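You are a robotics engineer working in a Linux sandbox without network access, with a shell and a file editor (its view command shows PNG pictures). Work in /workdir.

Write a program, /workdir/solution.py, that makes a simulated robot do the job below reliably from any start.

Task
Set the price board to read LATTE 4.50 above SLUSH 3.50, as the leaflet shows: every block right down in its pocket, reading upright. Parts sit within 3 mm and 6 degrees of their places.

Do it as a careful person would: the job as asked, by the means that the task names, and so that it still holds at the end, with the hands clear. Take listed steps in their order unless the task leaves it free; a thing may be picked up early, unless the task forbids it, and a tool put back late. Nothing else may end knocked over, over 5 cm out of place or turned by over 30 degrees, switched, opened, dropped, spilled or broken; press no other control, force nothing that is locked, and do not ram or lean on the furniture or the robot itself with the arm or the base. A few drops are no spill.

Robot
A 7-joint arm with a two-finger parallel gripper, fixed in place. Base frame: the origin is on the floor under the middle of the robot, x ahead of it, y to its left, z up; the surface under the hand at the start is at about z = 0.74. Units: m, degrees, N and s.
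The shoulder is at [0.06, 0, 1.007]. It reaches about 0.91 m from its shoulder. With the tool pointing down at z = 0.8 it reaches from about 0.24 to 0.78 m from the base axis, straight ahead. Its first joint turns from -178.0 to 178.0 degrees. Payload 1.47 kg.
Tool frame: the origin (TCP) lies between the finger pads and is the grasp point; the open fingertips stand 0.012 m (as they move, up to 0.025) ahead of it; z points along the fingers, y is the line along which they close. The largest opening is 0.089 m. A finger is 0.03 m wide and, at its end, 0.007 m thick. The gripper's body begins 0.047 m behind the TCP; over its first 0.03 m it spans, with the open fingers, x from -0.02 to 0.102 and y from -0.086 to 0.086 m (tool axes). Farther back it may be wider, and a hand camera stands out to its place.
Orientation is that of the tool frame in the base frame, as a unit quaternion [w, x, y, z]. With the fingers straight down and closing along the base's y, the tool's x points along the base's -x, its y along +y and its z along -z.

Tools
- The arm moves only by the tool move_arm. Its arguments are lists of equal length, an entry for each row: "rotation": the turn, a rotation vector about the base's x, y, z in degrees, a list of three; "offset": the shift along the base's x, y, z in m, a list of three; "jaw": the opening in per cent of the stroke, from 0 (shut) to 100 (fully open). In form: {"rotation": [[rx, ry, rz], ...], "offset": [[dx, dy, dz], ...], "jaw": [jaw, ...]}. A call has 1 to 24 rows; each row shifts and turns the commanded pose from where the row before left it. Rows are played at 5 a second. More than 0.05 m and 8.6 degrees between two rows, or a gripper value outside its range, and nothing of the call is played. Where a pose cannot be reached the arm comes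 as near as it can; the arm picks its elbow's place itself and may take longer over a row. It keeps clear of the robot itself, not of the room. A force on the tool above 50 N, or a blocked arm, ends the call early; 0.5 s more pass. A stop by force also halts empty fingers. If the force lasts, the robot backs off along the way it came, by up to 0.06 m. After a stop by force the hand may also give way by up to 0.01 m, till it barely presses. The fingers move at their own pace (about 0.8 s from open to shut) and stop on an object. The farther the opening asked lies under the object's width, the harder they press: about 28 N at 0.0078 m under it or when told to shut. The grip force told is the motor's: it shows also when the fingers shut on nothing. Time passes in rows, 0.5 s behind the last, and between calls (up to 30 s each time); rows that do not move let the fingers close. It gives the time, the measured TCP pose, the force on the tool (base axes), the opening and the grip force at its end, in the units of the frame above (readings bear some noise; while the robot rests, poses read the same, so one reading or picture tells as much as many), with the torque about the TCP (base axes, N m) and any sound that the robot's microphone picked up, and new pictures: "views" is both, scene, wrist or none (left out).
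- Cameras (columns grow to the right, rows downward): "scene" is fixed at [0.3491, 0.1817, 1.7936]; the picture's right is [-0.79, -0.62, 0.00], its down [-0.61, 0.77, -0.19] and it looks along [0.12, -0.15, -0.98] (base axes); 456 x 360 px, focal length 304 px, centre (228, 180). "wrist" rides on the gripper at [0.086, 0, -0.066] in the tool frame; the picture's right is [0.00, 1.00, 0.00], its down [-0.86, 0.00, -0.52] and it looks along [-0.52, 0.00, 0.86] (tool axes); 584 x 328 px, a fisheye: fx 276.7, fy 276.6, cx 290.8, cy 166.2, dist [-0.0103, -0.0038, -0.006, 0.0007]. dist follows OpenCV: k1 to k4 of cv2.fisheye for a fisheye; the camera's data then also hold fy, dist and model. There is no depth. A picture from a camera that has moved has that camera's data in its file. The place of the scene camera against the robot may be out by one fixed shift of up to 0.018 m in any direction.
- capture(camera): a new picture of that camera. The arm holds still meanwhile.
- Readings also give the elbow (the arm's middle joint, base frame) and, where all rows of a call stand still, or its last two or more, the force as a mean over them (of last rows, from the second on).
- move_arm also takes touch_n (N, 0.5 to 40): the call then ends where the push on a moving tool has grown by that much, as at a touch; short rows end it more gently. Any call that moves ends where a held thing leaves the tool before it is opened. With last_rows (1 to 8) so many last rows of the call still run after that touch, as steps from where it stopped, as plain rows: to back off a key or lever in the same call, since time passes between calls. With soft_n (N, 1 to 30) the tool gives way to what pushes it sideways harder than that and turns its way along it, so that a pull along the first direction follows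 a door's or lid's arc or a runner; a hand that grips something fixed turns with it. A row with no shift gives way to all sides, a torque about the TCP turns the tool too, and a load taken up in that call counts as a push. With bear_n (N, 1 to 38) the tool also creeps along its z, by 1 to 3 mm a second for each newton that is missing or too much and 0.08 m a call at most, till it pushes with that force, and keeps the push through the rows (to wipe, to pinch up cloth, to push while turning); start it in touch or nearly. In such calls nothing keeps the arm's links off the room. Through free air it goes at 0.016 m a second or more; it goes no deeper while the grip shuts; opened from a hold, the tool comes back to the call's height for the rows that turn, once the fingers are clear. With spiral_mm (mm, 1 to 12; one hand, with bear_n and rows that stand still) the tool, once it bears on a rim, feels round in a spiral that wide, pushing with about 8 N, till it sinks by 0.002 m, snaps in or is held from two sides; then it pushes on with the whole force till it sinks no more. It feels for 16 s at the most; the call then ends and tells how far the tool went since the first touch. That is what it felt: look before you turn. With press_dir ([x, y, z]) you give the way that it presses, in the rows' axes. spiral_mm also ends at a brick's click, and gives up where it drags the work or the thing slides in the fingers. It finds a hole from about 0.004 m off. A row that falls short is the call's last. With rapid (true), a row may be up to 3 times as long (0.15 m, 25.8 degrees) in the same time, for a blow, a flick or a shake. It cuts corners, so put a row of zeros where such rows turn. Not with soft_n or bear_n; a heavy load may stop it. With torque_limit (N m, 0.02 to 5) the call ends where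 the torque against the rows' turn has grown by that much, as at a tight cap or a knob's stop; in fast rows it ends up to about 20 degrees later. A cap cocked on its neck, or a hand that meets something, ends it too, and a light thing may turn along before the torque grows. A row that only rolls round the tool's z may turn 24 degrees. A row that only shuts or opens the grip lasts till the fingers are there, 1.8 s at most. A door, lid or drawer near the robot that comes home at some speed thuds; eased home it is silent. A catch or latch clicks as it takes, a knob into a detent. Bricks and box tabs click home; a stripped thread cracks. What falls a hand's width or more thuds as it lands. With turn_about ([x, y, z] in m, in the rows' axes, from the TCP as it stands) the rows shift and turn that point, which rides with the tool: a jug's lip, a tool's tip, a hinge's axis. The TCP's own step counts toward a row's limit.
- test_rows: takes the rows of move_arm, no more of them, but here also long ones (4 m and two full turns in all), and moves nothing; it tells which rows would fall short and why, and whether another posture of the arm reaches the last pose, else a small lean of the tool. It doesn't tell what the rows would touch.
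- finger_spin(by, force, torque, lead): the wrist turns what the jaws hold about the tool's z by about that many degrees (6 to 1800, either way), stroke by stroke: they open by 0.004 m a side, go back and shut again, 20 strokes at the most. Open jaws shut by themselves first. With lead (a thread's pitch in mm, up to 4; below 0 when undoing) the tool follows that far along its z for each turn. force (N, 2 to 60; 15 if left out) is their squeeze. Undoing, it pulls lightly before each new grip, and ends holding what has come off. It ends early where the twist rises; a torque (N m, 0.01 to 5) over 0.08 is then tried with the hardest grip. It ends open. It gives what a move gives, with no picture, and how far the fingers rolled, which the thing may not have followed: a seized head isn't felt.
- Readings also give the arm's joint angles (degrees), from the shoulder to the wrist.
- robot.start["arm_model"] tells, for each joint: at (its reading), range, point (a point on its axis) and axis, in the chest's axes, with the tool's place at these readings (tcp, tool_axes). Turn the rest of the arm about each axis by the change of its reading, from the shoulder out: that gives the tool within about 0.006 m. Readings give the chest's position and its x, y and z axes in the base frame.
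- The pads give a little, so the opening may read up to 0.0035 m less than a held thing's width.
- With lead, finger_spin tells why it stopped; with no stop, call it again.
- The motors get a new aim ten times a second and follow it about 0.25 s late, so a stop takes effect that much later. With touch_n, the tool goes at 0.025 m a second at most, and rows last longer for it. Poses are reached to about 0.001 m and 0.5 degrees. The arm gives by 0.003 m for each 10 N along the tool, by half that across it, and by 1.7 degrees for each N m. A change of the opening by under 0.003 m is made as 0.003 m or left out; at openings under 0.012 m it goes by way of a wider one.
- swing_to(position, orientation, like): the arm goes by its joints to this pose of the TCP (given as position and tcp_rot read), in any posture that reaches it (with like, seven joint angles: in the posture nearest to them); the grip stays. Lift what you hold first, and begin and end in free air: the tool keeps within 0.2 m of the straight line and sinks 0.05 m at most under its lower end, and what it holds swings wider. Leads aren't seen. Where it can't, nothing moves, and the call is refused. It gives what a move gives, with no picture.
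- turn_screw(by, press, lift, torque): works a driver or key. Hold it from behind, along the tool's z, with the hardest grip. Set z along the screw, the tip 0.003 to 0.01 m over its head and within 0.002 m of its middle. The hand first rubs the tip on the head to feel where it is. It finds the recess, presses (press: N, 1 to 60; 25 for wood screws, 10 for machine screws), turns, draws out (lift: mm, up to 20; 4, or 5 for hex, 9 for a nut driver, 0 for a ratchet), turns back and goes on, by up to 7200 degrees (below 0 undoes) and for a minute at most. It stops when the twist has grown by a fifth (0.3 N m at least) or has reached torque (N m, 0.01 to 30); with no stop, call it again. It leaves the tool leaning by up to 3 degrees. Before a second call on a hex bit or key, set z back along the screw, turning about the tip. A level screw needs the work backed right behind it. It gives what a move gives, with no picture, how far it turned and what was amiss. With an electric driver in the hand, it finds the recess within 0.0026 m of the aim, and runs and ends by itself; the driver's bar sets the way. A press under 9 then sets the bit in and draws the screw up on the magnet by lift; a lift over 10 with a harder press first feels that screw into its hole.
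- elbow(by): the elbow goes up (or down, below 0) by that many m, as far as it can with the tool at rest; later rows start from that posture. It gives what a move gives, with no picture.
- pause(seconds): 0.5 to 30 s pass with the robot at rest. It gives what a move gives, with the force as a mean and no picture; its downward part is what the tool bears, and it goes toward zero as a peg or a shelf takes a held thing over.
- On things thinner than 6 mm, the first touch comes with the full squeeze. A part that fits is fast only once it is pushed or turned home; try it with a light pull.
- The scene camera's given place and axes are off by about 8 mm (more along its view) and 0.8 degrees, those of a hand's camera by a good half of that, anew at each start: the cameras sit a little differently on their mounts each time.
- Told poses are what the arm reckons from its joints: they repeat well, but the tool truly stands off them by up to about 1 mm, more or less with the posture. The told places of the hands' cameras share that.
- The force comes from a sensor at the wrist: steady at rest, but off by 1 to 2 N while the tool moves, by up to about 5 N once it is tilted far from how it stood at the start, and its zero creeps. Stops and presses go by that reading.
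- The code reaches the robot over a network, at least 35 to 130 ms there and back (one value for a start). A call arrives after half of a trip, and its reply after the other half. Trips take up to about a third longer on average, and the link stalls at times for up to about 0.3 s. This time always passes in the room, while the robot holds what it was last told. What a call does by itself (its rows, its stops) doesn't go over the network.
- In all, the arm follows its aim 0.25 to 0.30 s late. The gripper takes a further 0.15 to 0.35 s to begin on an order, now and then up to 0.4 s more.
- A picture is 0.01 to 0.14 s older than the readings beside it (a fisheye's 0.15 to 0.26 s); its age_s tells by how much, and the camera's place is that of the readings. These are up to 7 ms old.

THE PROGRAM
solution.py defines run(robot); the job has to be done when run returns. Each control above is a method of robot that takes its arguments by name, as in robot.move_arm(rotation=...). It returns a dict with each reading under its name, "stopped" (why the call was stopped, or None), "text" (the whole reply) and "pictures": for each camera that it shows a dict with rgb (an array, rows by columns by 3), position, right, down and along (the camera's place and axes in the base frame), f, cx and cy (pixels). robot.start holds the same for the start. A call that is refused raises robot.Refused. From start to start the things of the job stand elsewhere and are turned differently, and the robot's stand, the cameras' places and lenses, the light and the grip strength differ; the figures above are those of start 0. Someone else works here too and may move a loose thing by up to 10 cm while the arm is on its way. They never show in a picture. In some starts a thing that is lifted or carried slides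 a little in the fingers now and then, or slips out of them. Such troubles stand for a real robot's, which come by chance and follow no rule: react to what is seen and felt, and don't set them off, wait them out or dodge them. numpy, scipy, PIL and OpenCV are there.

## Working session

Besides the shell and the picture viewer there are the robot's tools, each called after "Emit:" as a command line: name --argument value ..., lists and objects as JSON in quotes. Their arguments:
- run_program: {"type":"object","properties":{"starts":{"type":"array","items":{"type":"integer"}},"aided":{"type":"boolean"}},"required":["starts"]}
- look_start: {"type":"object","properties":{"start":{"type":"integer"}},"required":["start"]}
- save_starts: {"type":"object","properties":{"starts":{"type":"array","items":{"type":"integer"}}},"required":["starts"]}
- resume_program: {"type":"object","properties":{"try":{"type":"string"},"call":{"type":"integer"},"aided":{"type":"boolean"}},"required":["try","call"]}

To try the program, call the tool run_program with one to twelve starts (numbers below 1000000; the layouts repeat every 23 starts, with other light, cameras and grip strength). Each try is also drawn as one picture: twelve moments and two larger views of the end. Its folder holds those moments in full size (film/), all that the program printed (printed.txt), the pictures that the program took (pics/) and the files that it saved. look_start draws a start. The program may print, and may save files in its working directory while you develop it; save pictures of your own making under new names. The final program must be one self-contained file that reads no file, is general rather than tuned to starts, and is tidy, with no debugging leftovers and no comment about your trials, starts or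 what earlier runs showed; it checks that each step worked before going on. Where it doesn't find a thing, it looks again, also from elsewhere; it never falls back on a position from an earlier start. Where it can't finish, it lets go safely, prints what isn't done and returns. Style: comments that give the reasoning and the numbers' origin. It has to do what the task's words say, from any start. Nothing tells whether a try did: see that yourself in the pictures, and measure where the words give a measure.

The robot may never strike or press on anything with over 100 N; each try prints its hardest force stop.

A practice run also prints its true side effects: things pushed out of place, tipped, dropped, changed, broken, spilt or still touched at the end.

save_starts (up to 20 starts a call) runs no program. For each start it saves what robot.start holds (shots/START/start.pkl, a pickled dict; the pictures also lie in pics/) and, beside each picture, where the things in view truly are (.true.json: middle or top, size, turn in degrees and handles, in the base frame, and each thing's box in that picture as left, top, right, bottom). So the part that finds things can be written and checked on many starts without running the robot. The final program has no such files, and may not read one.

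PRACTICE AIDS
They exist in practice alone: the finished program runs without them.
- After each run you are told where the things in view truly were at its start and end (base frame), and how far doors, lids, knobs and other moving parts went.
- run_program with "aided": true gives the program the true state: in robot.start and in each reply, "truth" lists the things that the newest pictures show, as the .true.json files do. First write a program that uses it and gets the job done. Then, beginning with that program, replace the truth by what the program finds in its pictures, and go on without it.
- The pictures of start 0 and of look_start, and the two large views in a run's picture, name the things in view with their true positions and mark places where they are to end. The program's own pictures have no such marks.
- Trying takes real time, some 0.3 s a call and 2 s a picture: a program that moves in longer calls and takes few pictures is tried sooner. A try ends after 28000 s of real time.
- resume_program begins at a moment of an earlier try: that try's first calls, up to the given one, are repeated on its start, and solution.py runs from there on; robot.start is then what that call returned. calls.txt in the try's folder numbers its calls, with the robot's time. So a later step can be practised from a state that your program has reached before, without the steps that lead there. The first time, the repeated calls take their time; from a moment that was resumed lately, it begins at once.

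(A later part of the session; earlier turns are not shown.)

```bash
cd /workdir && cat src/d_view.py src/e_board.py
```

```text
# --------------------------------------------------------------------------- pictures
class View:
    """A hand-camera picture; mount is the true camera's pose in the told one's frame."""

    def __init__(self, picture, tool, width, mount):
        self.lens = picture
        axes = np.column_stack([picture[k] for k in ("right", "down", "along")])
        self.told = Pose(Rotation.from_matrix(axes).as_matrix(), np.array(picture["position"]))
        self.camera = self.told @ mount
        self.tool = tool
        self.rgb = np.asarray(picture["rgb"], np.float32) / 255
        # The lens blurs light, not pixel values: edges lie true only with gamma undone.
        light = self.rgb ** 2.2
        self.signals = np.dstack([light.mean(2), light[..., 2], light[..., 0] - 0.7 * light[..., 2]])
        rows, columns = self.rgb.shape[:2]
        u, v = np.meshgrid(np.arange(columns), np.arange(rows))
        # The fisheye's circle ends about 1.05 focal lengths from the centre.
        self.in_lens = np.hypot(u - picture["cx"], v - picture["cy"]) < 1.02 * picture["f"]
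        self.in_lens[[0, 1, -2, -1]] = False
        self.clear = self.in_lens & ~self.covered([tool(part) for part in finger_outlines(width)])

    def project(self, points):
        x, y, z = np.moveaxis((np.asarray(points) - self.camera.p) @ self.camera.R, -1, 0)
        r = np.hypot(x, y) + 1e-12
        theta = np.minimum(np.arctan2(r, z), 1.4)        # beyond that the polynomial folds back
        scale = theta * np.polyval([*self.lens["dist"][::-1], 1], theta ** 2) / r
        return np.stack([self.lens["f"] * x * scale + self.lens["cx"],
                         self.lens["fy"] * y * scale + self.lens["cy"]], -1)

    def covered(self, solids):
        """The pixels that convex solids, given by their corners, cover."""
        mask = np.zeros(self.rgb.shape[:2], np.uint8)
        for corners in solids:
            cv2.fillConvexPoly(mask, cv2.convexHull(np.round(self.project(corners)).astype(np.int32)), 1)
        return mask > 0

    def sample(self, image, points):
        return sample(image, self.project(points))

    def shows(self, points, mask=None):
        return self.sample((self.clear if mask is None else mask).astype(np.float32), points) > 0.99

    def pixel_size(self, point):
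        return np.linalg.norm(point - self.camera.p) / self.lens["f"]

    def is_steep(self, point):
        """Seen from less than 33 degrees above the table, a block can't be read."""
        return unit(self.camera.p - point)[2] > 0.55

    def warmth(self):
        """Red against blue, which shadows leave alone: 0 for the table, 0.3 and more for wood."""
        red, _, blue = np.moveaxis(cv2.GaussianBlur(self.rgb, (0, 0), 0.8), -1, 0)
        warmth = (red - blue) / (red + blue + 0.04)
        return warmth - np.percentile(warmth[self.clear], 20)

    def yellowness(self):
        """Green over blue, with the ink closed over: the board has under half of a block's."""
        _, green, blue = np.moveaxis(cv2.GaussianBlur(self.rgb, (0, 0), 0.8), -1, 0)
        return cv2.morphologyEx(green - blue, cv2.MORPH_CLOSE, disc(11))


def disc(diameter):
    return cv2.getStructuringElement(cv2.MORPH_ELLIPSE, (diameter, diameter))


def sample(image, pixels):
    """The image at pixel positions of any shape; 0 outside."""
    flat = pixels.reshape(-1, 2).astype(np.float32)
    width = 1024                                         # remap takes only short rows
    padded = np.vstack([flat, np.zeros((-len(flat) % width or width, 2), np.float32)])
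    values = cv2.remap(image, padded.reshape(-1, width, 2), None, cv2.INTER_LINEAR)
    return values.reshape(len(padded), -1)[:len(flat)].reshape(pixels.shape[:-1] + image.shape[2:])


class TopView:
    """A square grid of points on a level plane, row by x and column by y."""

    def __init__(self, middle, half_size, step):
        self.step = step
        ticks = np.arange(-half_size, half_size, step)
        self.points = (grid(ticks, ticks, [0.0]) + middle).reshape(len(ticks), len(ticks), 3)

    def merge(self, views, images):
        """Each point from the view that has it nearest, and where any view has it."""
        nearest = np.full(self.points.shape[:2], np.inf)
        merged = np.zeros(self.points.shape[:2], np.float32)
        for view, image in zip(views, images):
            distance = np.linalg.norm(self.points - view.camera.p, axis=2)
            better = view.shows(self.points) & (distance < nearest)
            merged[better] = view.sample(image, self.points)[better]
            nearest[better] = distance[better]
        return merged, np.isfinite(nearest)

    def blots(self, mask):
        """The middle, extents and area of each connected patch of a mask on this grid."""
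        _, _, stats, middles = cv2.connectedComponentsWithStats(mask.astype(np.uint8))
        return [(self.points[0, 0] + np.array([row, column, 0]) * self.step,
                 stat[2:4] * self.step, stat[4] * self.step ** 2)
                for stat, (column, row) in zip(stats[1:], middles[1:])]

    def best_match(self, image, pattern, radius, yaws):
        """The level pose at which pattern(x, y), a weight in the thing's frame, collects most."""
        ticks = np.arange(-round(radius / self.step), round(radius / self.step) + 1) * self.step
        around = grid(ticks, ticks, [0.0]).reshape(len(ticks), len(ticks), 3)
        best = (-np.inf, None)
        for yaw in yaws:
            local = around @ turn("z", yaw)
            kernel = pattern(local[..., 0], local[..., 1]).astype(np.float32)
            scores = cv2.filter2D(image, -1, kernel, borderType=cv2.BORDER_CONSTANT)
            if scores.max() > best[0]:
                at = np.unravel_index(scores.argmax(), scores.shape)
                best = (scores.max(), Pose.level(self.points[at], yaw))
        return best


# ----------------------------------------------------------------------- edge fitting
GREY, BLUE, YELLOW = range(3)                            # the planes of View.signals


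@dataclass
class Edges:
    """Points on a thing's edges, in its own frame. The signal rises towards across."""
    points: np.ndarray
    along: np.ndarray
    across: np.ndarray
    signal: np.ndarray

    @staticmethod
    def line(start, end, across, signal, count):
        start, end = np.array(start, float), np.array(end, float)
        # The ends are left out: the blur rounds corners.
        points = start + np.outer((np.arange(count) + 1) / (count + 1), end - start)
        return Edges(points, np.tile(unit(end - start), (count, 1)),
                     np.tile(np.array(across, float), (count, 1)), np.full(count, signal))

    @staticmethod
    def joined(parts):
        return Edges(*(np.concatenate([getattr(part, name) for part in parts])
                       for name in ("points", "along", "across", "signal")))

    def shifted(self, by):
        return Edges(self.points + by, self.along, self.across, self.signal)

    def subset(self, keep):
        return Edges(self.points[keep], self.along[keep], self.across[keep], self.signal[keep])


def sides(size):
    """Ends and outward direction of the four sides of a rectangle about the origin."""
    half = np.array([size[0] / 2, size[1] / 2, 0.0])
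    for out in np.array([(1, 0, 0), (-1, 0, 0), (0, 1, 0), (0, -1, 0)], float):
        along = np.cross(UP, out)
        yield (out - along) * half, (out + along) * half, out


def find_edges(view, pose, edges, reach):
    """Looks up to reach pixels across each edge point for the steepest rise.

    Gives the pixels found, the directions searched in, and a weight from 0 to 1.
    """
    pixels = view.project(pose(edges.points))
    along = unit(view.project(pose(edges.points + 0.1 * MM * edges.along)) - pixels)
    normal = along[:, ::-1] * [-1, 1]
    rising = view.project(pose(edges.points + 0.1 * MM * edges.across)) - pixels
    normal *= np.sign((normal * rising).sum(1))[:, None]
    step, rim = 0.25, 8                                  # pixels; samples to spare at each end
    steps = np.arange(-round(reach / step) - rim, round(reach / step) + rim + 1) * step
    spots = (pixels[:, None, None] + steps[None, :, None, None] * normal[:, None, None]
             + np.arange(-1.5, 2)[None, None, :, None] * along[:, None, None])
    each = np.arange(len(pixels))
    values = sample(view.signals, spots).mean(2)
    slope = gaussian_filter1d(values[each, :, edges.signal], 3, axis=1, order=1) / step
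    at = slope[:, rim:-rim].argmax(1) + rim
    before, peak, after = (slope[each, at + k] for k in (-1, 0, 1))
    offset = steps[at] + step * np.clip((after - before) / (4 * peak - 2 * before - 2 * after + 1e-9), -1, 1)
    # Noise gives a slope of up to 4 % of the brightness per pixel, a good edge 20 % and more.
    contrast = peak / (values[each, at, GREY] + 0.003)
    weight = np.clip((contrast - 0.04) / 0.16, 0, 1) * (peak > before) * (peak > after)
    return pixels + offset[:, None] * normal, normal, weight


@dataclass
class Fit:
    pose: Pose
    spread: np.ndarray          # standard errors of shift and turn (radians), in the thing's frame
    edges: Edges
    matched: np.ndarray         # for each edge point: found within a pixel of the fitted pose

    @property
    def share(self):
        return self.matched.mean() if len(self.matched) else 0.0


def freedom(shift, rise, tilt, yaw):
    """How far a pose is expected to be off: sideways, in height, in tilt and in yaw."""
    return np.array([shift, shift, rise, *np.radians([tilt, tilt, yaw])])


def fit_edges(view, guess, edges_at, expected, reaches):
    """Moves the guess till the model edges_at(pose) lies on the picture's edges.

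    Besides the pose, each signal gets a shift of all its edges: bright areas bleed into
    dark ones by a fraction of a pixel, which would otherwise pass for a change of distance.
    """
    noise, bleed = 0.4, 0.3                              # pixels
    stiffness = np.r_[expected, [bleed] * 3] ** -2.0
    change, information = np.zeros(9), np.diag(stiffness)
    for reach in reaches:
        edges = edges_at(guess @ Pose.from_vector(change[:6]))
        matched = np.zeros(len(edges.points), bool)
        if len(edges.points) < 8:
            break
        found, normal, weight = find_edges(view, guess @ Pose.from_vector(change[:6]), edges, reach)

        def misses(at):
            pixels = view.project((guess @ Pose.from_vector(at[:6]))(edges.points))
            return ((pixels - found) * normal).sum(1) + at[6 + edges.signal]

        miss = misses(change)
        slopes = np.column_stack([(misses(change + 1e-5 * e) - miss) / 1e-5 for e in np.eye(9)])
        move = np.zeros(9)
        for scale in (reach / 2, reach / 4, max(reach / 6, noise), max(reach / 8, noise)):
            w = weight / (1 + ((miss + slopes @ move) / scale) ** 2) / noise ** 2
            information = slopes.T @ (w[:, None] * slopes) + np.diag(stiffness)
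            move = -np.linalg.solve(information, slopes.T @ (w * miss) + stiffness * change)
        change += move
        matched = (weight > 0) & (abs(miss + slopes @ move) < 1.0)
    spread = np.sqrt(np.diag(np.linalg.inv(information)))[:6]
    return Fit(guess @ Pose.from_vector(change[:6]), spread, edges, matched)


# -------------------------------------------------------------- the board and leaflet
def pocket_pose(board, index, rise=STANDS_PROUD):
    """Where the top face of a block in that pocket lies."""
    return board @ Pose.level(POCKETS[index] + rise * UP)


def fit_board(view, guess, expected, reaches, filled=(), hiding=()):
    """Fits the outline, empty pockets' rims and seated blocks' glyphs; hiding are other blocks."""
    outline = [Edges.line(a, b, out, BLUE, round(np.linalg.norm(a - b) / 0.005)) for a, b, out in sides(BOARD)]
    rims = [Edges.line(a + at, b + at, out, GREY, 7)
            for index, at in enumerate(POCKETS) if index not in filled for a, b, out in sides(POCKET)]
    model = Edges.joined(outline + rims)
    glyphs = [ALPHABET[TEXT[index]].edges.shifted(POCKETS[index] + STANDS_PROUD * UP) for index in filled]

    def edges_at(pose):
        clear = view.clear & ~view.covered([block.corners(2 * MM) for block in hiding])
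        seated = view.covered([pocket_pose(pose, index)(box_corners([*BLOCK[:2], STANDS_PROUD], 2 * MM))
                               for index in filled])
        # Seen from outside, the outline is a dull crease rather than an edge against the table.
        inside = ((pose.inverse()(view.camera.p) - model.points) * model.across).sum(1) < -2 * MM
        usable = ((model.signal == GREY) | inside) & view.shows(pose(model.points), ~seated)
        edges = Edges.joined([model.subset(usable), *glyphs])
        # At a glancing angle a pixel spans too much of the board.
        steep = unit(pose.inverse()(view.camera.p) - edges.points)[:, 2] > 0.45
        return edges.subset(steep & view.shows(pose(edges.points), clear))

    return fit_edges(view, guess, edges_at, expected, reaches)


def track_board(view, guess, expected, filled=(), hiding=()):
    """The board's pose if it is within about 15 mm of the guess, else None."""
    for shift in sorted(grid([0, 1, -1], [0, 1, -1], [0]) * 8 * MM, key=np.linalg.norm):
        fit = fit_board(view, guess.shifted(shift), expected, (8, 6, 4, 2, 2), filled, hiding)
        # A true fit matches 90 % of the edges and more, one that is off along one axis about half.
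        if fit.share > 0.75 and fit.matched.sum() >= 25:
            return fit.pose
    return None


def search_board(views, table):
    """The board's rough pose: a wood-coloured rectangle of its size, with "$" right of the middle."""
    top = TopView([0.5, 0.0, table + BOARD[2]], 0.7, 4 * MM)
    warmth, seen = top.merge(views, [view.warmth() for view in views])
    wood = (np.clip((warmth - 0.24) / 0.08, -1, 1) * seen).astype(np.float32)

    def pattern(x, y):
        beyond = np.maximum(abs(x) - BOARD[0] / 2, abs(y) - BOARD[1] / 2)
        inside, around = beyond < 0, (beyond >= 0) & (beyond < 0.025)
        return inside / inside.sum() - around / around.sum()

    score, pose = top.best_match(wood, pattern, 0.25, np.arange(0, 180, 3))
    if score < 1.0:                                      # of 2 for a perfect match
        return None
    _, pose = top.best_match(wood, pattern, 0.25, pose.yaw + np.arange(-2, 2.1, 0.5))

    def whiteness(board):
        spots = board(DOLLARS[:, None] + grid([-0.005, 0, 0.005], [-0.008, 0, 0.008], [0.0]))
        shown = [view.sample(view.rgb[..., 2], spots)[view.shows(spots)] for view in views]
        return np.concatenate(shown + [np.zeros(1)]).mean()

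    return max((pose, pose @ Pose.level([0, 0, 0], 180)), key=whiteness)


def search_leaflet(views, board, table):
    """The middle of the leaflet's foot, x along it and y pointing behind it; or None.

    Off the board, it is the one straight step of that length from the table's colour to paper.
    """
    top = TopView([0.5, 0.0, table], 0.7, 4 * MM)
    warmth, seen = top.merge(views, [view.warmth() for view in views])
    seen &= (abs(board.inverse()(top.points)[..., :2]) > BOARD[:2] / 2 + 0.03).any(-1)
    warmth = cv2.GaussianBlur(np.minimum(warmth, 0.3), (0, 0), 0.7)
    step = np.roll(warmth, -2, 0) - np.roll(warmth, 2, 0)
    step = np.clip(step / 0.08, -1, 1) * cv2.erode(seen.astype(np.uint8), np.ones((7, 7)))

    def pattern(x, y):
        line = np.maximum(0, 1 - abs(y) / 0.006)
        foot, past = line * (abs(x) < LEAFLET_WIDTH / 2), line * (abs(abs(x) - LEAFLET_WIDTH / 2 - 0.02) < 0.02)
        return (foot - past) / foot.sum()

    score, pose = top.best_match(step.astype(np.float32), pattern, 0.26, np.arange(-130, -49, 1.0))
    return pose if score > 0.5 else None


def calibrate(views, boards, board_top):
    """The camera's mount, from the board's pose as fitted in several views.

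    Seen from different sides, the board stays level, at its felt height and in one place
    only if the mount is right. Gives the mount, the board and each view's misfit.
    """
    in_camera = [view.camera.inverse() @ board for view, board in zip(views, boards)]
    arm_error = freedom(0.6 * MM, 0.5 * MM, 0.12, 0.1)
    mount_error = np.r_[[6 * MM] * 3, np.radians([0.6] * 3)]

    def unpack(x):
        return Pose.from_vector(x[:6]), Pose.level([x[6], x[7], board_top], np.degrees(x[8]))

    def errors(x):
        mount, board = unpack(x)
        each = [(board.inverse() @ view.told @ mount @ seen).vector() / arm_error
                for view, seen in zip(views, in_camera)]
        return np.concatenate(each + [x[:6] / mount_error])

    start = np.r_[np.zeros(6), boards[-1].p[:2], np.radians(boards[-1].yaw)]
    result = least_squares(errors, start, loss="soft_l1", f_scale=2.0, x_scale=1e-3)
    return (*unpack(result.x), abs(result.fun[:-6]).reshape(-1, 6).max(1))
```

```bash
cd /workdir && cat src/f_blocks.py src/f_fallen.py
```

```text
# ------------------------------------------------------------------------- the blocks
FACE = np.array([27.5, 37.5]) * MM                       # the top's flat part; its edges are rounded
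PRINT_AREA = np.array([24, 32]) * MM                     # holds every glyph, clear of those edges
PRINT_POINTS = grid(*(np.arange(-size / 2, size / 2, 0.5 * MM) for size in PRINT_AREA), [0.0])


class Glyph:
    """One character: its ink as a picture, and its outline as edge points."""
    STEP, HALF = 0.25 * MM, 120                          # the ink picture's pixel and half size

    def __init__(self, outlines):
        loops = [np.array([[*map(int, point.split(",")), 0] for point in loop.split()]) * 0.1 * MM
                 for loop in outlines.split("/")]
        ink = np.zeros((2 * self.HALF + 1,) * 2, np.uint8)
        cv2.fillPoly(ink, [np.round(self.pixels(loop) * 16).astype(np.int32) for loop in loops], 1, shift=4)
        self.ink = ink.astype(np.float32)
        self.middle = (np.argwhere(ink).mean(0)[::-1] - self.HALF) * self.STEP
        lines = []
        for loop in loops:
            for start, end in zip(loop, np.roll(loop, -1, 0)):
                out = np.cross(UP, unit(end - start))
                if sample(self.ink, self.pixels((start + end) / 2 + 0.6 * MM * out)) > 0.5:
                    out = -out
                count = max(1, round(np.linalg.norm(end - start) / (2.5 * MM)) - 1)
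                lines.append(Edges.line(start, end, out, GREY, count))
        self.edges = Edges.joined(lines)

    def pixels(self, points):
        return points[..., :2] / self.STEP + self.HALF

    def ink_at(self, points, blur):
        return sample(cv2.GaussianBlur(self.ink, (0, 0), blur / self.STEP), self.pixels(points))


ALPHABET = {char: Glyph(outlines) for char, outlines in GLYPHS.items()}


UNREAD = "?"


@dataclass(eq=False)
class Block:
    """A block in the frame of its uppermost face. If the glyph is on a side, x points out of it."""
    char: str                   # UNREAD unless the glyph is on top
    pose: Pose
    size: tuple = tuple(BLOCK)
    distance: float = 0.0       # from the camera that saw it
    flat: bool = False          # face up on the table

    def corners(self, margin=0.0):
        return self.pose(box_corners(self.size, margin))

    def points(self):
        x, y, z = self.size
        return self.pose(box_surface((-x / 2, x / 2), (-y / 2, y / 2), (-z, 0), 0.01))

    def rolled(self):
        """The same block, with the side that x points out of as its top."""
        x, y, z = self.size
        return Block(UNREAD, self.pose @ Pose(turn("y", 90), np.array([x / 2, 0, -z / 2])), (z, y, x))


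class FirstGuess:
    """Every glyph at every 5 degrees about its ink's middle, to compare with a top view."""
    HALF = 24                                            # 1 mm pixels

    def __init__(self):
        ticks = np.arange(-self.HALF, self.HALF + 1) * MM
        around = grid(ticks, ticks, [0.0])
        self.names, inks, areas = [], [], []
        for char, glyph in ALPHABET.items():
            yaws = np.arange(0, 180 if char in SAME_UPSIDE_DOWN else 360, 5)
            local = np.stack([around @ turn("z", yaw) for yaw in yaws]) + [*glyph.middle, 0]
            self.names += [(char, yaw) for yaw in yaws]
            inks.append(glyph.ink_at(local, 1.3 * MM))
            areas.append((abs(local[..., :2]) < PRINT_AREA / 2).all(-1))
        self.areas = np.concatenate(areas).astype(np.float32)
        self.counts = self.areas.sum(1)
        inks = np.concatenate(inks) * self.areas
        self.inks = unit((inks - (inks.sum(1) / self.counts)[:, None]) * self.areas).astype(np.float32)

    def readings(self, patch):
        """The likeliest (char, yaw) pairs for a patch about a blot of ink."""
        patch = patch.ravel()
        variance = self.areas @ patch ** 2 - (self.areas @ patch) ** 2 / self.counts
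        scores = -(self.inks @ patch) / np.sqrt(np.maximum(variance, 1e-9))
        chosen = []
        for k in np.argsort(-scores)[:40]:
            char, yaw = self.names[k]
            is_new = all(char != c or abs(wrap(yaw - y)) > 30 for c, y in chosen)
            if is_new and scores[k] > max(0.55, scores.max() - 0.15) and len(chosen) < 4:
                chosen.append((char, yaw))
        return chosen


FIRST_GUESS = FirstGuess()


def likeness(view, char, pose):
    """How well the face at that pose agrees with the glyph, apart from uneven light."""
    green = view.sample(view.rgb[..., 1], pose(PRINT_POINTS)) ** 2.2
    x, y = PRINT_POINTS[:, :2].T / PRINT_AREA[:, None]
    light = np.column_stack([np.ones_like(x), x, y, x * x, y * y])
    ink = ALPHABET[char].ink_at(PRINT_POINTS, 1.2 * view.pixel_size(pose.p))

    def left_over(model):
        return np.linalg.norm(green - model @ np.linalg.lstsq(model, green, rcond=None)[0])

    unexplained = left_over(np.column_stack([light, light[:, :3] * ink[:, None]])) / (left_over(light) + 1e-9)
    return np.sqrt(max(0.0, 1 - unexplained ** 2))


def fit_block(view, char, guess, expected, reaches, mask=None, aloft=False):
    """Fits the glyph's outline and those edges of the face that stand against the background.

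    Aloft, the block's lower edges are free of shadow and are fitted too.
    """
    rim = Edges.joined([Edges.line(a, b, -out, YELLOW, 8) for a, b, out in sides(FACE)])
    foot = Edges(rim.points - BLOCK[2] * UP, rim.along, np.tile(UP, (len(rim.points), 1)), rim.signal)

    def edges_at(pose):
        facing = (unit(rim.points - pose.inverse()(view.camera.p)) * rim.across).sum(1)
        edges = Edges.joined([ALPHABET[char].edges, rim.subset(facing < 0), foot.subset((facing > 0.2) & aloft)])
        return edges.subset(view.shows(pose(edges.points), mask))

    return fit_edges(view, guess, edges_at, expected, reaches)


def both_ways(char, pose):
    return [(char, pose), (char, pose @ Pose.level([0, 0, 0], 180))]


def read_block(view, readings, expected, mask=None):
    """The best of several (char, rough pose) readings of one face, or None if none is good."""
    fitted = []
    for char, guess in readings:
        reach = np.clip(2.5 * MM / view.pixel_size(guess.p), 2.0, 5.0)
        pose = fit_block(view, char, guess, expected, (reach, reach, 2, 1.5), mask).pose
        fitted.append((likeness(view, char, pose), char, pose))
    score, char, pose = max(fitted, key=lambda entry: entry[0], default=(0, None, None))
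    return Block(char, pose, distance=np.linalg.norm(pose.p - view.camera.p)) if score > 0.9 else None


def find_blocks(view, middle, half_size, expected, wanted=lambda point: True, mask=None):
    """Reads the faces that lie about level with middle, within half_size of it."""
    top = TopView(middle, half_size, MM)
    pixels = view.project(top.points)
    green = sample(view.rgb[..., 1], pixels)
    mask = view.clear if mask is None else mask
    # Red and black ink are both dark in green; closing the strokes over gives the bare wood.
    bare = cv2.morphologyEx(green, cv2.MORPH_CLOSE, disc(9))
    wooden = cv2.dilate(sample(view.warmth(), pixels), np.ones((7, 7))) > 0.2
    pale = bare > 0.6 * np.median(view.rgb[..., 1][view.clear])
    ink = (green < 0.75 * bare) & wooden & pale & (sample(mask.astype(np.float32), pixels) > 0.99)
    blocks, size = [], 2 * FIRST_GUESS.HALF + 1
    for point, extents, area in top.blots(ink):
        is_glyph = 50 < area / MM ** 2 < 500 and 0.01 < extents.min() and extents.max() < 0.04
        if not (is_glyph and view.is_steep(point) and wanted(point)):
            continue
        row, column, _ = (point - top.points[0, 0]) / MM
        readings = [(char, Pose.level(point, yaw) @ Pose.level([*-ALPHABET[char].middle, 0]))
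                    for char, yaw in FIRST_GUESS.readings(cv2.getRectSubPix(green, (size, size), (column, row)))]
        block = read_block(view, readings, expected, mask)
        if block and view.shows(block.pose(box_corners([*PRINT_AREA, 0])), mask).all():
            blocks.append(block)
    return blocks


# ---------------------------------------------------------------------- fallen blocks
ANYHOW = freedom(6 * MM, 8 * MM, 12, 5)
TICKS = np.linspace(-0.4, 0.4, 5)
# Spots on the six faces of a block, about its middle, and the area of each as an outward vector.
SPOTS = np.vstack([np.roll(grid([0.5, -0.5], TICKS, TICKS), axis, 1) for axis in range(3)])
SPOT_AREAS = np.trunc(2 * SPOTS) * BLOCK.prod() / BLOCK / len(TICKS) ** 2


def read_from_views(views, near, is_new):
    """The face-up block near that point, where the lines of sight to its glyph cross; or None."""
    seen = [(view, block) for view in views
            for block in find_blocks(view, near, 0.06, ANYHOW, lambda point: np.linalg.norm(point - near) < 0.035)
            if is_new(block)]
    if not seen:
        return None
    _, best = max(seen, key=lambda entry: likeness(entry[0], entry[1].char, entry[1].pose))
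    rays = [(block.pose.p, unit(block.pose.p - view.camera.p)) for view, block in seen
            if block.char == best.char and np.linalg.norm(block.pose.p - best.pose.p) < 0.015]
    if len(rays) < 2:
        return None
    across = [np.eye(3) - 0.98 * np.outer(ray, ray) for _, ray in rays]      # little weight along a ray
    middle = np.linalg.solve(sum(across), sum(weight @ p for weight, (p, _) in zip(across, rays)))
    return replace(best, pose=Pose(best.pose.R, middle))


def fit_outline(views, woods, near):
    """The pose of a block's middle at which it covers most wood and least else; None if no wood is there.

    Each of woods is +1 on wood and -1 off it. Attitudes are drawn at random, and the best
    are varied less and less.
    """
    def blurred(by):
        return [cv2.GaussianBlur(wood, (0, 0), by / view.pixel_size(near)) for view, wood in zip(views, woods)]

    places = near + grid(*[np.arange(-0.03, 0.031, 2 * MM)] * 3)
    votes = np.mean([view.sample(wood, places) for view, wood in zip(views, blurred(6 * MM))], 0)
    if votes.max() < 0.25:
        return None
    woods, random = blurred(2 * MM), np.random.default_rng(0)
    turns, middles = Rotation.from_quat(random.normal(size=(1500, 4))), np.tile(places[votes.argmax()], (1500, 1))
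    for spread in np.geomspace(1, 0.05, 16):
        into_base = turns.as_matrix().transpose(0, 2, 1)
        spots, areas = (SPOTS * BLOCK) @ into_base + middles[:, None], SPOT_AREAS @ into_base
        covered = sum(np.maximum((unit(view.camera.p - spots) * areas).sum(-1), 0) * view.sample(wood, spots)
                      for view, wood in zip(views, woods))
        best = np.repeat(np.argsort(-covered.sum(1))[:40], 10)
        change = random.normal(size=(len(best), 6)) * spread
        change[::10] = 0
        turns = Rotation.from_rotvec(15 * change[:, :3], degrees=True) * turns[best]
        middles = middles[best] + 3 * MM * change[:, 3:]
    return Pose(turns[0].as_matrix(), middles[0])


def facing(view, face):
    return unit(view.camera.p - face.p) @ face.R[:, 2]


def inkiness(views, face):
    """Above 0 for a face with a glyph, below 0 for a bare one, and 0 if it doesn't show."""
    view = max(views, key=lambda view: facing(view, face))
    if facing(view, face) < 0.25:
        return 0.0
    green = view.sample(view.rgb[..., 1], face(0.9 * PRINT_POINTS))
    return (green < 0.75 * np.percentile(green, 80)).mean() - 0.1            # a glyph inks a quarter or more


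def block_at(views, box):
    """The block that fills a box: which face is on top, which bears the glyph, and what it reads."""
    faces = [box @ Pose(turn("y", angle), np.zeros(3)) @ Pose.level(BLOCK[2] / 2 * UP) for angle in (0, 180)]
    face = max(faces, key=lambda face: inkiness(views, face))
    axes = max((box.R @ R for R in Rotation.create_group("O").as_matrix()),
               key=lambda R: 100 * R[2, 2] + R[:, 0] @ face.R[:, 2])
    if axes[:, 2] @ face.R[:, 2] > 0.5:
        readings = [reading for char in ALPHABET for reading in both_ways(char, face)]
        block = read_block(max(views, key=lambda view: facing(view, face)), readings, freedom(1 * MM, 1 * MM, 4, 4))
        if block:
            return block
    size = np.round(abs(axes.T @ box.R)) @ BLOCK
    return Block(UNREAD, Pose(axes, box.p + size[2] / 2 * axes[:, 2]), tuple(size))
```

```bash
cd /workdir && cat src/g_arm.py src/h_scene.py src/i_plan.py; tail -n 12 src/a_iglyphs.py
```

```text
# ---------------------------------------------------------------------------- the arm
SHOULDER = np.array([0.06, 0.0, 1.007])
ROW_SHIFT, ROW_TURN, ROWS_PER_CALL = 0.04, 7.5, 24       # a little under move_arm's limits
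MOST_TWIST = 150                                         # the last joint ends at 175
SQUEEZE = 0.016                                          # twice what the full grip of 28 N needs


class Trouble(Exception):
    """A step didn't work; the job goes on from what a new look shows."""


def hand_pose(p, heading, lean=0.0, roll=0.0):
    """Fingers down and the camera's side towards heading; lean tips the fingers that way."""
    return Pose(turn("ZYX", [heading, -lean, 180 + roll]), np.array(p, float))


def bearing(p):
    return np.degrees(np.arctan2(p[1] - SHOULDER[1], p[0] - SHOULDER[0]))


def radius(p):
    return np.linalg.norm((p - SHOULDER)[:2])


def polar(distance, angle, height):
    return np.r_[SHOULDER[:2], height] + turn("z", angle)[:, 0] * distance


def twist(tool):
    """The heading against the arm's own direction: about what the last joint has to turn."""
    return wrap(tool.yaw - bearing(tool.p))


def angles(tool):
    """Heading, lean and roll. The heading is unwrapped as the last joint has it."""
    _, pitch, roll = Rotation.from_matrix(tool.R).as_euler("ZYX", degrees=True)
    return np.array([bearing(tool.p) + twist(tool), -pitch, wrap(roll - 180)])


def reach_to_spare(tool):
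    """By the arm's model: 0.649 from shoulder to wrist, which is 0.247 back and 0.076 aside."""
    wrist = tool([0, 0, -0.247]) - SHOULDER
    along = wrist @ tool.R[:, 2]
    return 0.649 - np.hypot(along, np.linalg.norm(np.cross(wrist, tool.R[:, 2])) - 0.076)


def can_reach(tool):
    return reach_to_spare(tool) > 6 * MM and radius(tool.p) > 0.22 and abs(twist(tool)) < MOST_TWIST


def path(stops, step=ROW_SHIFT):
    """Poses a row apart on straight lines through the stops, without the first."""
    poses = []
    for start, end in zip(stops, stops[1:]):
        first, last = np.r_[start.p, angles(start)], np.r_[end.p, angles(end)]
        change = np.linalg.norm((last - first).reshape(2, 3), axis=1)
        count = int(max(change[0] / step, change[1] / ROW_TURN)) + 1
        poses += [hand_pose(at[:3], *at[3:]) for at in np.linspace(first, last, count + 1)[1:]]
    return poses


class Arm:
    """The robot's calls in terms of poses. Each move starts from the measured pose."""

    def __init__(self, robot):
        self.robot = robot
        self.mount = Pose.level([0, 0, 0])
        self.opening = STROKE
        self.held = None                                 # a Block, with its pose in the tool
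        self.note(robot.start)

    def call(self, control, **arguments):
        try:
            reply = control(**arguments)
        except self.robot.Refused as refusal:
            raise Trouble(f"refused: {refusal}") from refusal
        self.note(reply)
        if self.held and self.width < self.opening + SQUEEZE / 2:
            self.held = None
            raise Trouble("the block slipped out of the fingers")
        if self.stopped and "left the tool" in self.stopped:
            raise Trouble("the block gave way in the fingers")
        return reply

    def note(self, reply):
        w, x, y, z = reply["tcp_rot"]
        self.tool = Pose(Rotation.from_quat([x, y, z, w]).as_matrix(), np.array(reply["position"]))
        self.width, self.force, self.stopped = reply["width"], np.array(reply["force"]), reply["stopped"]

    def play(self, poses, still=0, **options):
        """Plays a row for each pose, then still ones; ends at the first call that is stopped."""
        rows = [(Rotation.from_matrix(b.R @ a.R.T).as_rotvec(degrees=True).tolist(), (b.p - a.p).tolist())
                for a, b in zip([self.tool] + poses, poses)] + [([0, 0, 0], [0, 0, 0])] * still
        for k in range(0, len(rows), ROWS_PER_CALL):
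            rotation, offset = map(list, zip(*rows[k:k + ROWS_PER_CALL]))
            reply = self.call(self.robot.move_arm, rotation=rotation, offset=offset,
                              jaw=[100 * self.opening / STROKE] * len(offset), **options)
            if self.stopped:
                break
        return reply

    def go(self, *stops, within=2.5 * MM):
        """Through free air. A move ends about 0.5 mm off; another one halves that."""
        for way in (stops, stops[-1:], stops[-1:]):
            self.play(path([self.tool, *way]), still=2)
            if self.stopped:
                raise Trouble(self.stopped)
            miss = (stops[-1].inverse() @ self.tool).vector()
            if np.linalg.norm(miss[:2]) < within and abs(miss[2]) < 2 * MM and max(abs(miss[3:])) < 0.03:
                return
        if np.linalg.norm(miss[:3]) > 4 * MM or max(abs(miss[3:])) > 0.05:
            raise Trouble("a pose is out of reach")

    def feel(self, target, beyond=None, force=4.0):
        """To target and then gently on to beyond; tells whether it touched on the way.

        The sensor is up to 2 N off while the hand moves.
        """
        self.play(path([self.tool, target]) + (path([target, beyond], 2 * MM) if beyond else []), touch_n=force)
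        return bool(self.stopped)

    def push(self, force):
        """Straight down, and eases off again.

        The arm gives by about 0.6 mm for each newton, and not in line: aimed straight
        down it would also shove the board outwards with half that force.
        """
        inwards = -turn("z", bearing(self.tool.p))[:, 0]
        return self.feel(self.tool.shifted(0.039 * unit(0.3 * inwards - UP)), force=force)

    def grip(self, opening):
        self.opening = opening
        self.play([], still=1)

    def release(self):
        """By 6 mm a side, which fits between the rows of the board."""
        self.held = None
        self.grip(min(self.width + 0.012, STROKE))

    def swing(self, target, posture):
        x, y, z, w = Rotation.from_matrix(target.R).as_quat()
        self.call(self.robot.swing_to, position=target.p.tolist(), orientation=[w, x, y, z], like=posture)

    def look(self):
        """The hand creeps for a second after a move, and a picture is 0.2 s older than its pose."""
        picture = self.play([], still=1, views="wrist")["pictures"]["wrist"]
        return View(picture, self.tool, self.width, self.mount)


# ------------------------------------------------------------------ what stands where
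LYING = freedom(3 * MM, 1 * MM, 0.2, 4)                  # a block flat on the table


class Scene:
    def __init__(self):
        self.table = TABLE_GUESS
        self.board = self.leaflet = None
        self.loose = []                                  # blocks that aren't in their pockets
        self.filled = set()                              # pockets whose blocks are home
        self.shades = []                                 # the yellowness of the faces read so far
        self.failed = []                                 # tool poses at which a grasp came to nothing

    def blocks(self):
        return self.loose + [self.seated(index) for index in self.filled]

    def seated(self, index):
        return Block(TEXT[index], pocket_pose(self.board, index))

    def leaflet_distance(self, points):
        if self.leaflet is None:
            return np.inf
        x, y, z = self.leaflet.inverse()(points).T
        beyond = np.max([abs(x) - LEAFLET_WIDTH / 2, (LEAFLET_LEAN * z - y) / np.hypot(1, LEAFLET_LEAN),
                         y - LEAFLET_DEPTH, z - LEAFLET_HEIGHT], 0)
        return beyond.min() - 8 * MM                     # its place is known less well than the rest

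    def clearance(self, points, but=None):
        """The least distance from points to all that is known, but for one loose block."""
        least = min(points[:, 2].min() - self.table, self.leaflet_distance(points))
        low = points[points[:, 2] < self.table + 0.1]
        boxes = [(self.board, BOARD)] + [(block.pose, block.size) for block in self.blocks() if block is not but]
        for pose, size in boxes:
            near = low[(abs(low[:, :2] - pose.p[:2]) < max(size) / 2 + 0.04).all(1)]
            if len(near):
                least = min(least, box_distance(pose.inverse()(near), size).min())
        return least

    def room(self, poses, points, but=None):
        """The least clearance of points that ride with the tool through poses."""
        return self.clearance(np.vstack([pose(points) for pose in poses]), but)

    def over_board(self, point, margin=0.0):
        return (abs(self.board.inverse()(point))[:2] < BOARD[:2] / 2 + margin).all()

    def free_pockets(self, char):
        """The empty pockets for a character, save those that a fallen block is in the way of."""
        fallen = [block.pose.p for block in self.loose if block.pose.p[2] > self.board.p[2] + 3 * MM]
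        return [index for index, wanted in enumerate(TEXT) if wanted == char and index not in self.filled
                and all(np.linalg.norm(p - pocket_pose(self.board, index).p) > 0.08 for p in fallen)]

    def lacking(self):
        return Counter(char for index, char in enumerate(TEXT) if index not in self.filled)

    def is_any_missing(self):
        """Whether a block is neither home nor known to lie somewhere."""
        known = Counter(block.char for block in self.loose)
        return sum((self.lacking() - known).values()) > known[UNREAD]

    def is_new(self, block):
        return all(np.linalg.norm(old.pose.p - block.pose.p) > 0.012 for old in self.blocks())

    def forget(self, block):
        self.loose = [other for other in self.loose if other is not block]

    def update_blocks(self, view, middle, half_size):
        """Takes in the blocks that lie flat on the table, and forgets those in whose place it is bare."""
        warmth, yellowness = view.warmth(), view.yellowness()
        for old in self.loose:
            face = old.pose(grid([-0.008, 0, 0.008], [-0.008, 0, 0.008], [0.0]))
            if view.shows(face).all() and view.sample(warmth, face).max() < 0.12:
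                self.forget(old)
        mask = view.clear & ~view.covered([block.corners() for block in self.blocks() if not block.flat])
        for block in find_blocks(view, np.r_[middle[:2], self.table + BLOCK[2]], half_size, LYING,
                                 lambda point: not self.over_board(point), mask):
            self.shades.append(np.median(view.sample(yellowness, block.pose(PRINT_POINTS))))
            apart = {old: np.linalg.norm(old.pose.p - block.pose.p) for old in self.loose}
            # What was seen from much nearer stands, unless the block has moved since.
            if not any(gap < 5 * MM and block.distance > 1.2 * old.distance for old, gap in apart.items()):
                self.loose = [old for old, gap in apart.items() if gap > 0.015] + [replace(block, flat=True)]

    def unknown_wood(self, view):
        """+1 where a picture shows a block's wood, -1 where it doesn't, 0 on known blocks and fingers."""
        wood = np.clip((view.yellowness() / np.median(self.shades or 0.21) - 0.55) / 0.15, -1, 1)
        known = view.covered([block.corners(2 * MM) for block in self.blocks()])
        return (wood * (view.clear & ~known)).astype(np.float32)

    def strays(self, view):
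        """Points at which a picture shows a block, in any attitude, that isn't known yet."""
        top = TopView([*view.camera.p[:2], self.table + 0.025], 0.3, 2 * MM)
        wood = (view.sample(self.unknown_wood(view), top.points) > 0.3).astype(np.uint8)
        blots = top.blots(cv2.morphologyEx(wood, cv2.MORPH_OPEN, disc(5)))
        points = [point for point, _, area in blots if 150 < area / MM ** 2 < 4000]
        # A block on top of seated ones hardly shows past them, but its glyph can be read.
        on_top = find_blocks(view, self.board.p + (STANDS_PROUD + BLOCK[2]) * UP, 0.22, ANYHOW, self.over_board)
        return [point for point in [block.pose.p for block in on_top if self.is_new(block)] + points
                if view.is_steep(point) and self.leaflet_distance(point) > 0 and 0.25 < radius(point) < 0.88]

    def identify(self, views, near):
        """The block that several pictures show near that point, however it lies; or None."""
        block = read_from_views(views, near, self.is_new)
        if block is None:
            box = fit_outline(views, [self.unknown_wood(view) for view in views], near)
            block = box and block_at(views, box)
        if block and block.pose.tilt < 8 and block.pose.p[2] - block.size[2] < self.table + 4 * MM:
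            level = Pose.level([*block.pose.p[:2], self.table + block.size[2]], block.pose.yaw)
            return replace(block, pose=level, flat=block.char != UNREAD)
        return block


# --------------------------------------------------------------------------- planning
OVERLAP = 9.5 * MM              # of pad and block; the fingertips end 1.5 mm over the board
HOVER = 0.045                   # over a grasp: clear of seated blocks, and all in the picture
ROLLING_LEAN = -30              # the camera just clears the table, as does the wrist 90 degrees on
LEAST_ROOM, GOOD_ROOM = 1.5 * MM, 5 * MM


@dataclass(frozen=True)
class Grasp:
    """How the fingers take a block."""
    quarter: int = 0            # quarter turns from the block's x to the hand's heading
    lean: float = 0             # gives reach, and lifts the camera clear of the leaflet
    shift: float = 0            # along the pads, away from a neighbour
    skew: float = 0             # off the block's axes; the closing fingers turn it straight
    gap: float = 7 * MM         # between each open pad and the block
    overlap: float = OVERLAP    # less of it where the block lies between seated ones
    block: Block = None

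    @property
    def size(self):
        return self.block.size[1 - self.quarter % 2]

    @property
    def opening(self):
        skew, other = np.radians(abs(self.skew)), self.block.size[self.quarter % 2]
        return round(self.size * np.cos(skew) + other * np.sin(skew) + 2 * self.gap, 3)

    @property
    def sets(self):
        """Only upright fingers on the block's head and foot have room between its neighbours."""
        return (self.block.flat and self.quarter % 2 == 0 and self.lean == self.skew == 0
                and abs(self.shift) < 5 * MM and self.overlap == OVERLAP)

    @property
    def rolls(self):
        return self.lean == ROLLING_LEAN

    @property
    def effort(self):
        return (max(self.lean, 0) / 10 + abs(self.shift) / (3 * MM) + abs(self.skew) / 2
                + (self.gap < 6 * MM) + 4 * (self.overlap < OVERLAP))

    @property
    def tool(self):
        if self.rolls:
            # A fingertip's corners stand 13 mm ahead of and 7.5 mm over and under its middle;
            # they keep 3 mm off both the face that the block lies on and the one it will.
            tip_middle = [16 * MM - self.block.size[0] / 2, 0, max(10.5 * MM - self.block.size[2], -18 * MM)]
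        else:
            # A leaning pad goes deeper, with its corner.
            corner = -self.overlap - min(self.lean, 20) / 20 * 5 * MM
            tip_middle = [self.shift + min(self.lean, 30) / 30 * 7 * MM, 0,
                          corner + FINGER_WIDTH / 2 * np.sin(np.radians(self.lean))]
        hand = hand_pose([0, 0, 0], 0, self.lean)
        hand = hand.shifted(tip_middle - hand([0, 0, tip_length(self.size)]))
        return self.block.pose @ Pose.level([0, 0, 0], 90 * self.quarter + self.skew) @ hand

    @property
    def hover(self):
        """Drawn back as far as it leans, so that the block shows in front of the fingers."""
        tool = self.tool
        return tool.shifted(HOVER * (UP - tool.R[:, 2] * [1, 1, 0]))

    def in_hand(self):
        """The block in the tool's frame, once the fingers have turned it straight."""
        held = replace(self.block, pose=replace(self, skew=0).tool.inverse() @ self.block.pose)
        return held.rolled() if self.rolls else held


GRASPS = sorted([Grasp(lean=ROLLING_LEAN)] + [Grasp(*choice) for choice in product(
    range(4), (0, 10, 20, 30, 40, 50), np.array([0, 4, -4, 8, -8, 14, -14]) * MM, (0, 12, -12, 24, -24),
    (7 * MM, 3.5 * MM), (OVERLAP, 5 * MM))], key=lambda grasp: grasp.effort)


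def grasp_room(scene, grasp):
    """The open hand's clearance on its way to the block; below 0 if it can't get there."""
    tool, hover = grasp.tool, grasp.hover
    if not (can_reach(tool) and can_reach(hover)):
        return -np.inf
    # The table and the board are well known, and the fingertips are meant to come close to them.
    poses = path([hover, tool.shifted(2 * MM * UP)], 0.008)
    return scene.room(poses, hand_points(grasp.opening), but=grasp.block)


def best_grasp(scene, block, limit=np.inf):
    """The grasp that costs least and that cost; None if there is none under limit.

    Besides its effort, a grasp costs for a stop on the table that it makes necessary, for want
    of room, and for each time that much the same grasp has failed.
    """
    best = None
    for grasp in GRASPS:
        if grasp.effort >= limit:
            break
        grasp = replace(grasp, block=block)
        cost = grasp.effort + (0 if grasp.sets or grasp.rolls else 10)
        if cost >= limit or (grasp.rolls and block.char != UNREAD):
            continue
        room = grasp_room(scene, grasp)
        if room > LEAST_ROOM:
            cost += max(0, GOOD_ROOM - room) / MM
            cost += 6 * sum(is_near(grasp.tool, tool, 0.015, 25) for tool in scene.failed)
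            if cost < limit:
                best, limit = grasp, cost
    return best, limit


def route(scene, start, end, points):
    """Stops on a free way to end: straight, else higher or nearer the robot than the leaflet."""
    def drawn_in(tool, rise):
        return Pose(tool.R, polar(min(radius(tool.p), 0.52), bearing(tool.p), tool.p[2] + rise))

    up = 0.03 * UP
    routes = [[end], [start.shifted(up), end.shifted(up), end],
              [drawn_in(start, 0.01), end], [drawn_in(end, 0.01), end],
              [start.shifted(up), drawn_in(start, 0.05), drawn_in(end, 0.05), end.shifted(up), end]]
    wanted = min(8 * MM, scene.room([start, end], points) - 1 * MM)
    for stops in routes:
        poses = path([start, *stops], 0.015)
        if min(map(reach_to_spare, poses)) > 0 and scene.room(poses, points) > wanted:
            return stops
    raise Trouble("there is no free way")


def spare_place(scene, held, tool, width, taken):
    """The held block at the nearest free place on the table from which it can be set or rolled."""
    heading = held.pose.inverse().yaw                    # the hand's, against the block's x
    places = [Pose.level(polar(distance, angle, scene.table + held.size[2]), angle + swing - heading)
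              for swing, distance, angle in product((0, -45, 45), np.arange(0.36, 0.69, 0.04), range(-45, 60, 4))]
    for place in sorted(places, key=lambda place: np.linalg.norm(place.p - tool.p)):
        there, block = place @ held.pose.inverse(), replace(held, pose=place, flat=held.char != UNREAD)
        if (can_reach(there) and all(np.linalg.norm(place.p - p) > 0.08 for p in taken)
                and scene.clearance(replace(block, size=(*block.size[:2], 0)).points()) > 0.015
                and scene.room([there.shifted(3 * MM * UP)], hand_points(round(width + 0.012, 3))) > GOOD_ROOM
                and best_grasp(scene, block, limit=0.6)[0]):
            return block
    raise Trouble("there is no free place for the block")

         "-51,-56 -86,-59 -89,-69 -83,-87 -65,-110 -32,-125 10,-129 46,-120 71,-103 87,-78 95,-47 "
         "90,-8 75,21 46,41 8,46 -32,34 -29,81 -27,89 -19,93 73,92 80,101 79,125 68,130 -70,131",
    "3": "-48,124 -68,112 -84,92 -92,68 -83,61 -45,58 -30,85 -12,91 8,90 22,81 29,63 26,41 10,27 "
         "-30,22 -32,-7 -27,-18 8,-20 26,-30 35,-45 33,-68 20,-84 -3,-90 -30,-83 -48,-53 -87,-57 "
         "-94,-62 -94,-73 -80,-102 -56,-121 -19,-131 30,-129 63,-114 78,-96 86,-75 88,-53 82,-28 "
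         "69,-12 41,4 74,32 81,58 80,80 69,105 45,124 14,132 -25,131",
    "0": "-47,121 -74,94 -89,44 -91,-20 -83,-68 -64,-106 -37,-126 4,-132 41,-121 68,-92 83,-45 85,22 "
         "77,73 56,110 26,127 -9,130 / 13,89 25,77 32,57 35,14 34,-37 28,-66 19,-84 2,-91 -17,-88 "
         "-29,-77 -36,-58 -40,-22 -37,60 -25,84 -6,92",
}
SAME_UPSIDE_DOWN = "H0"
```

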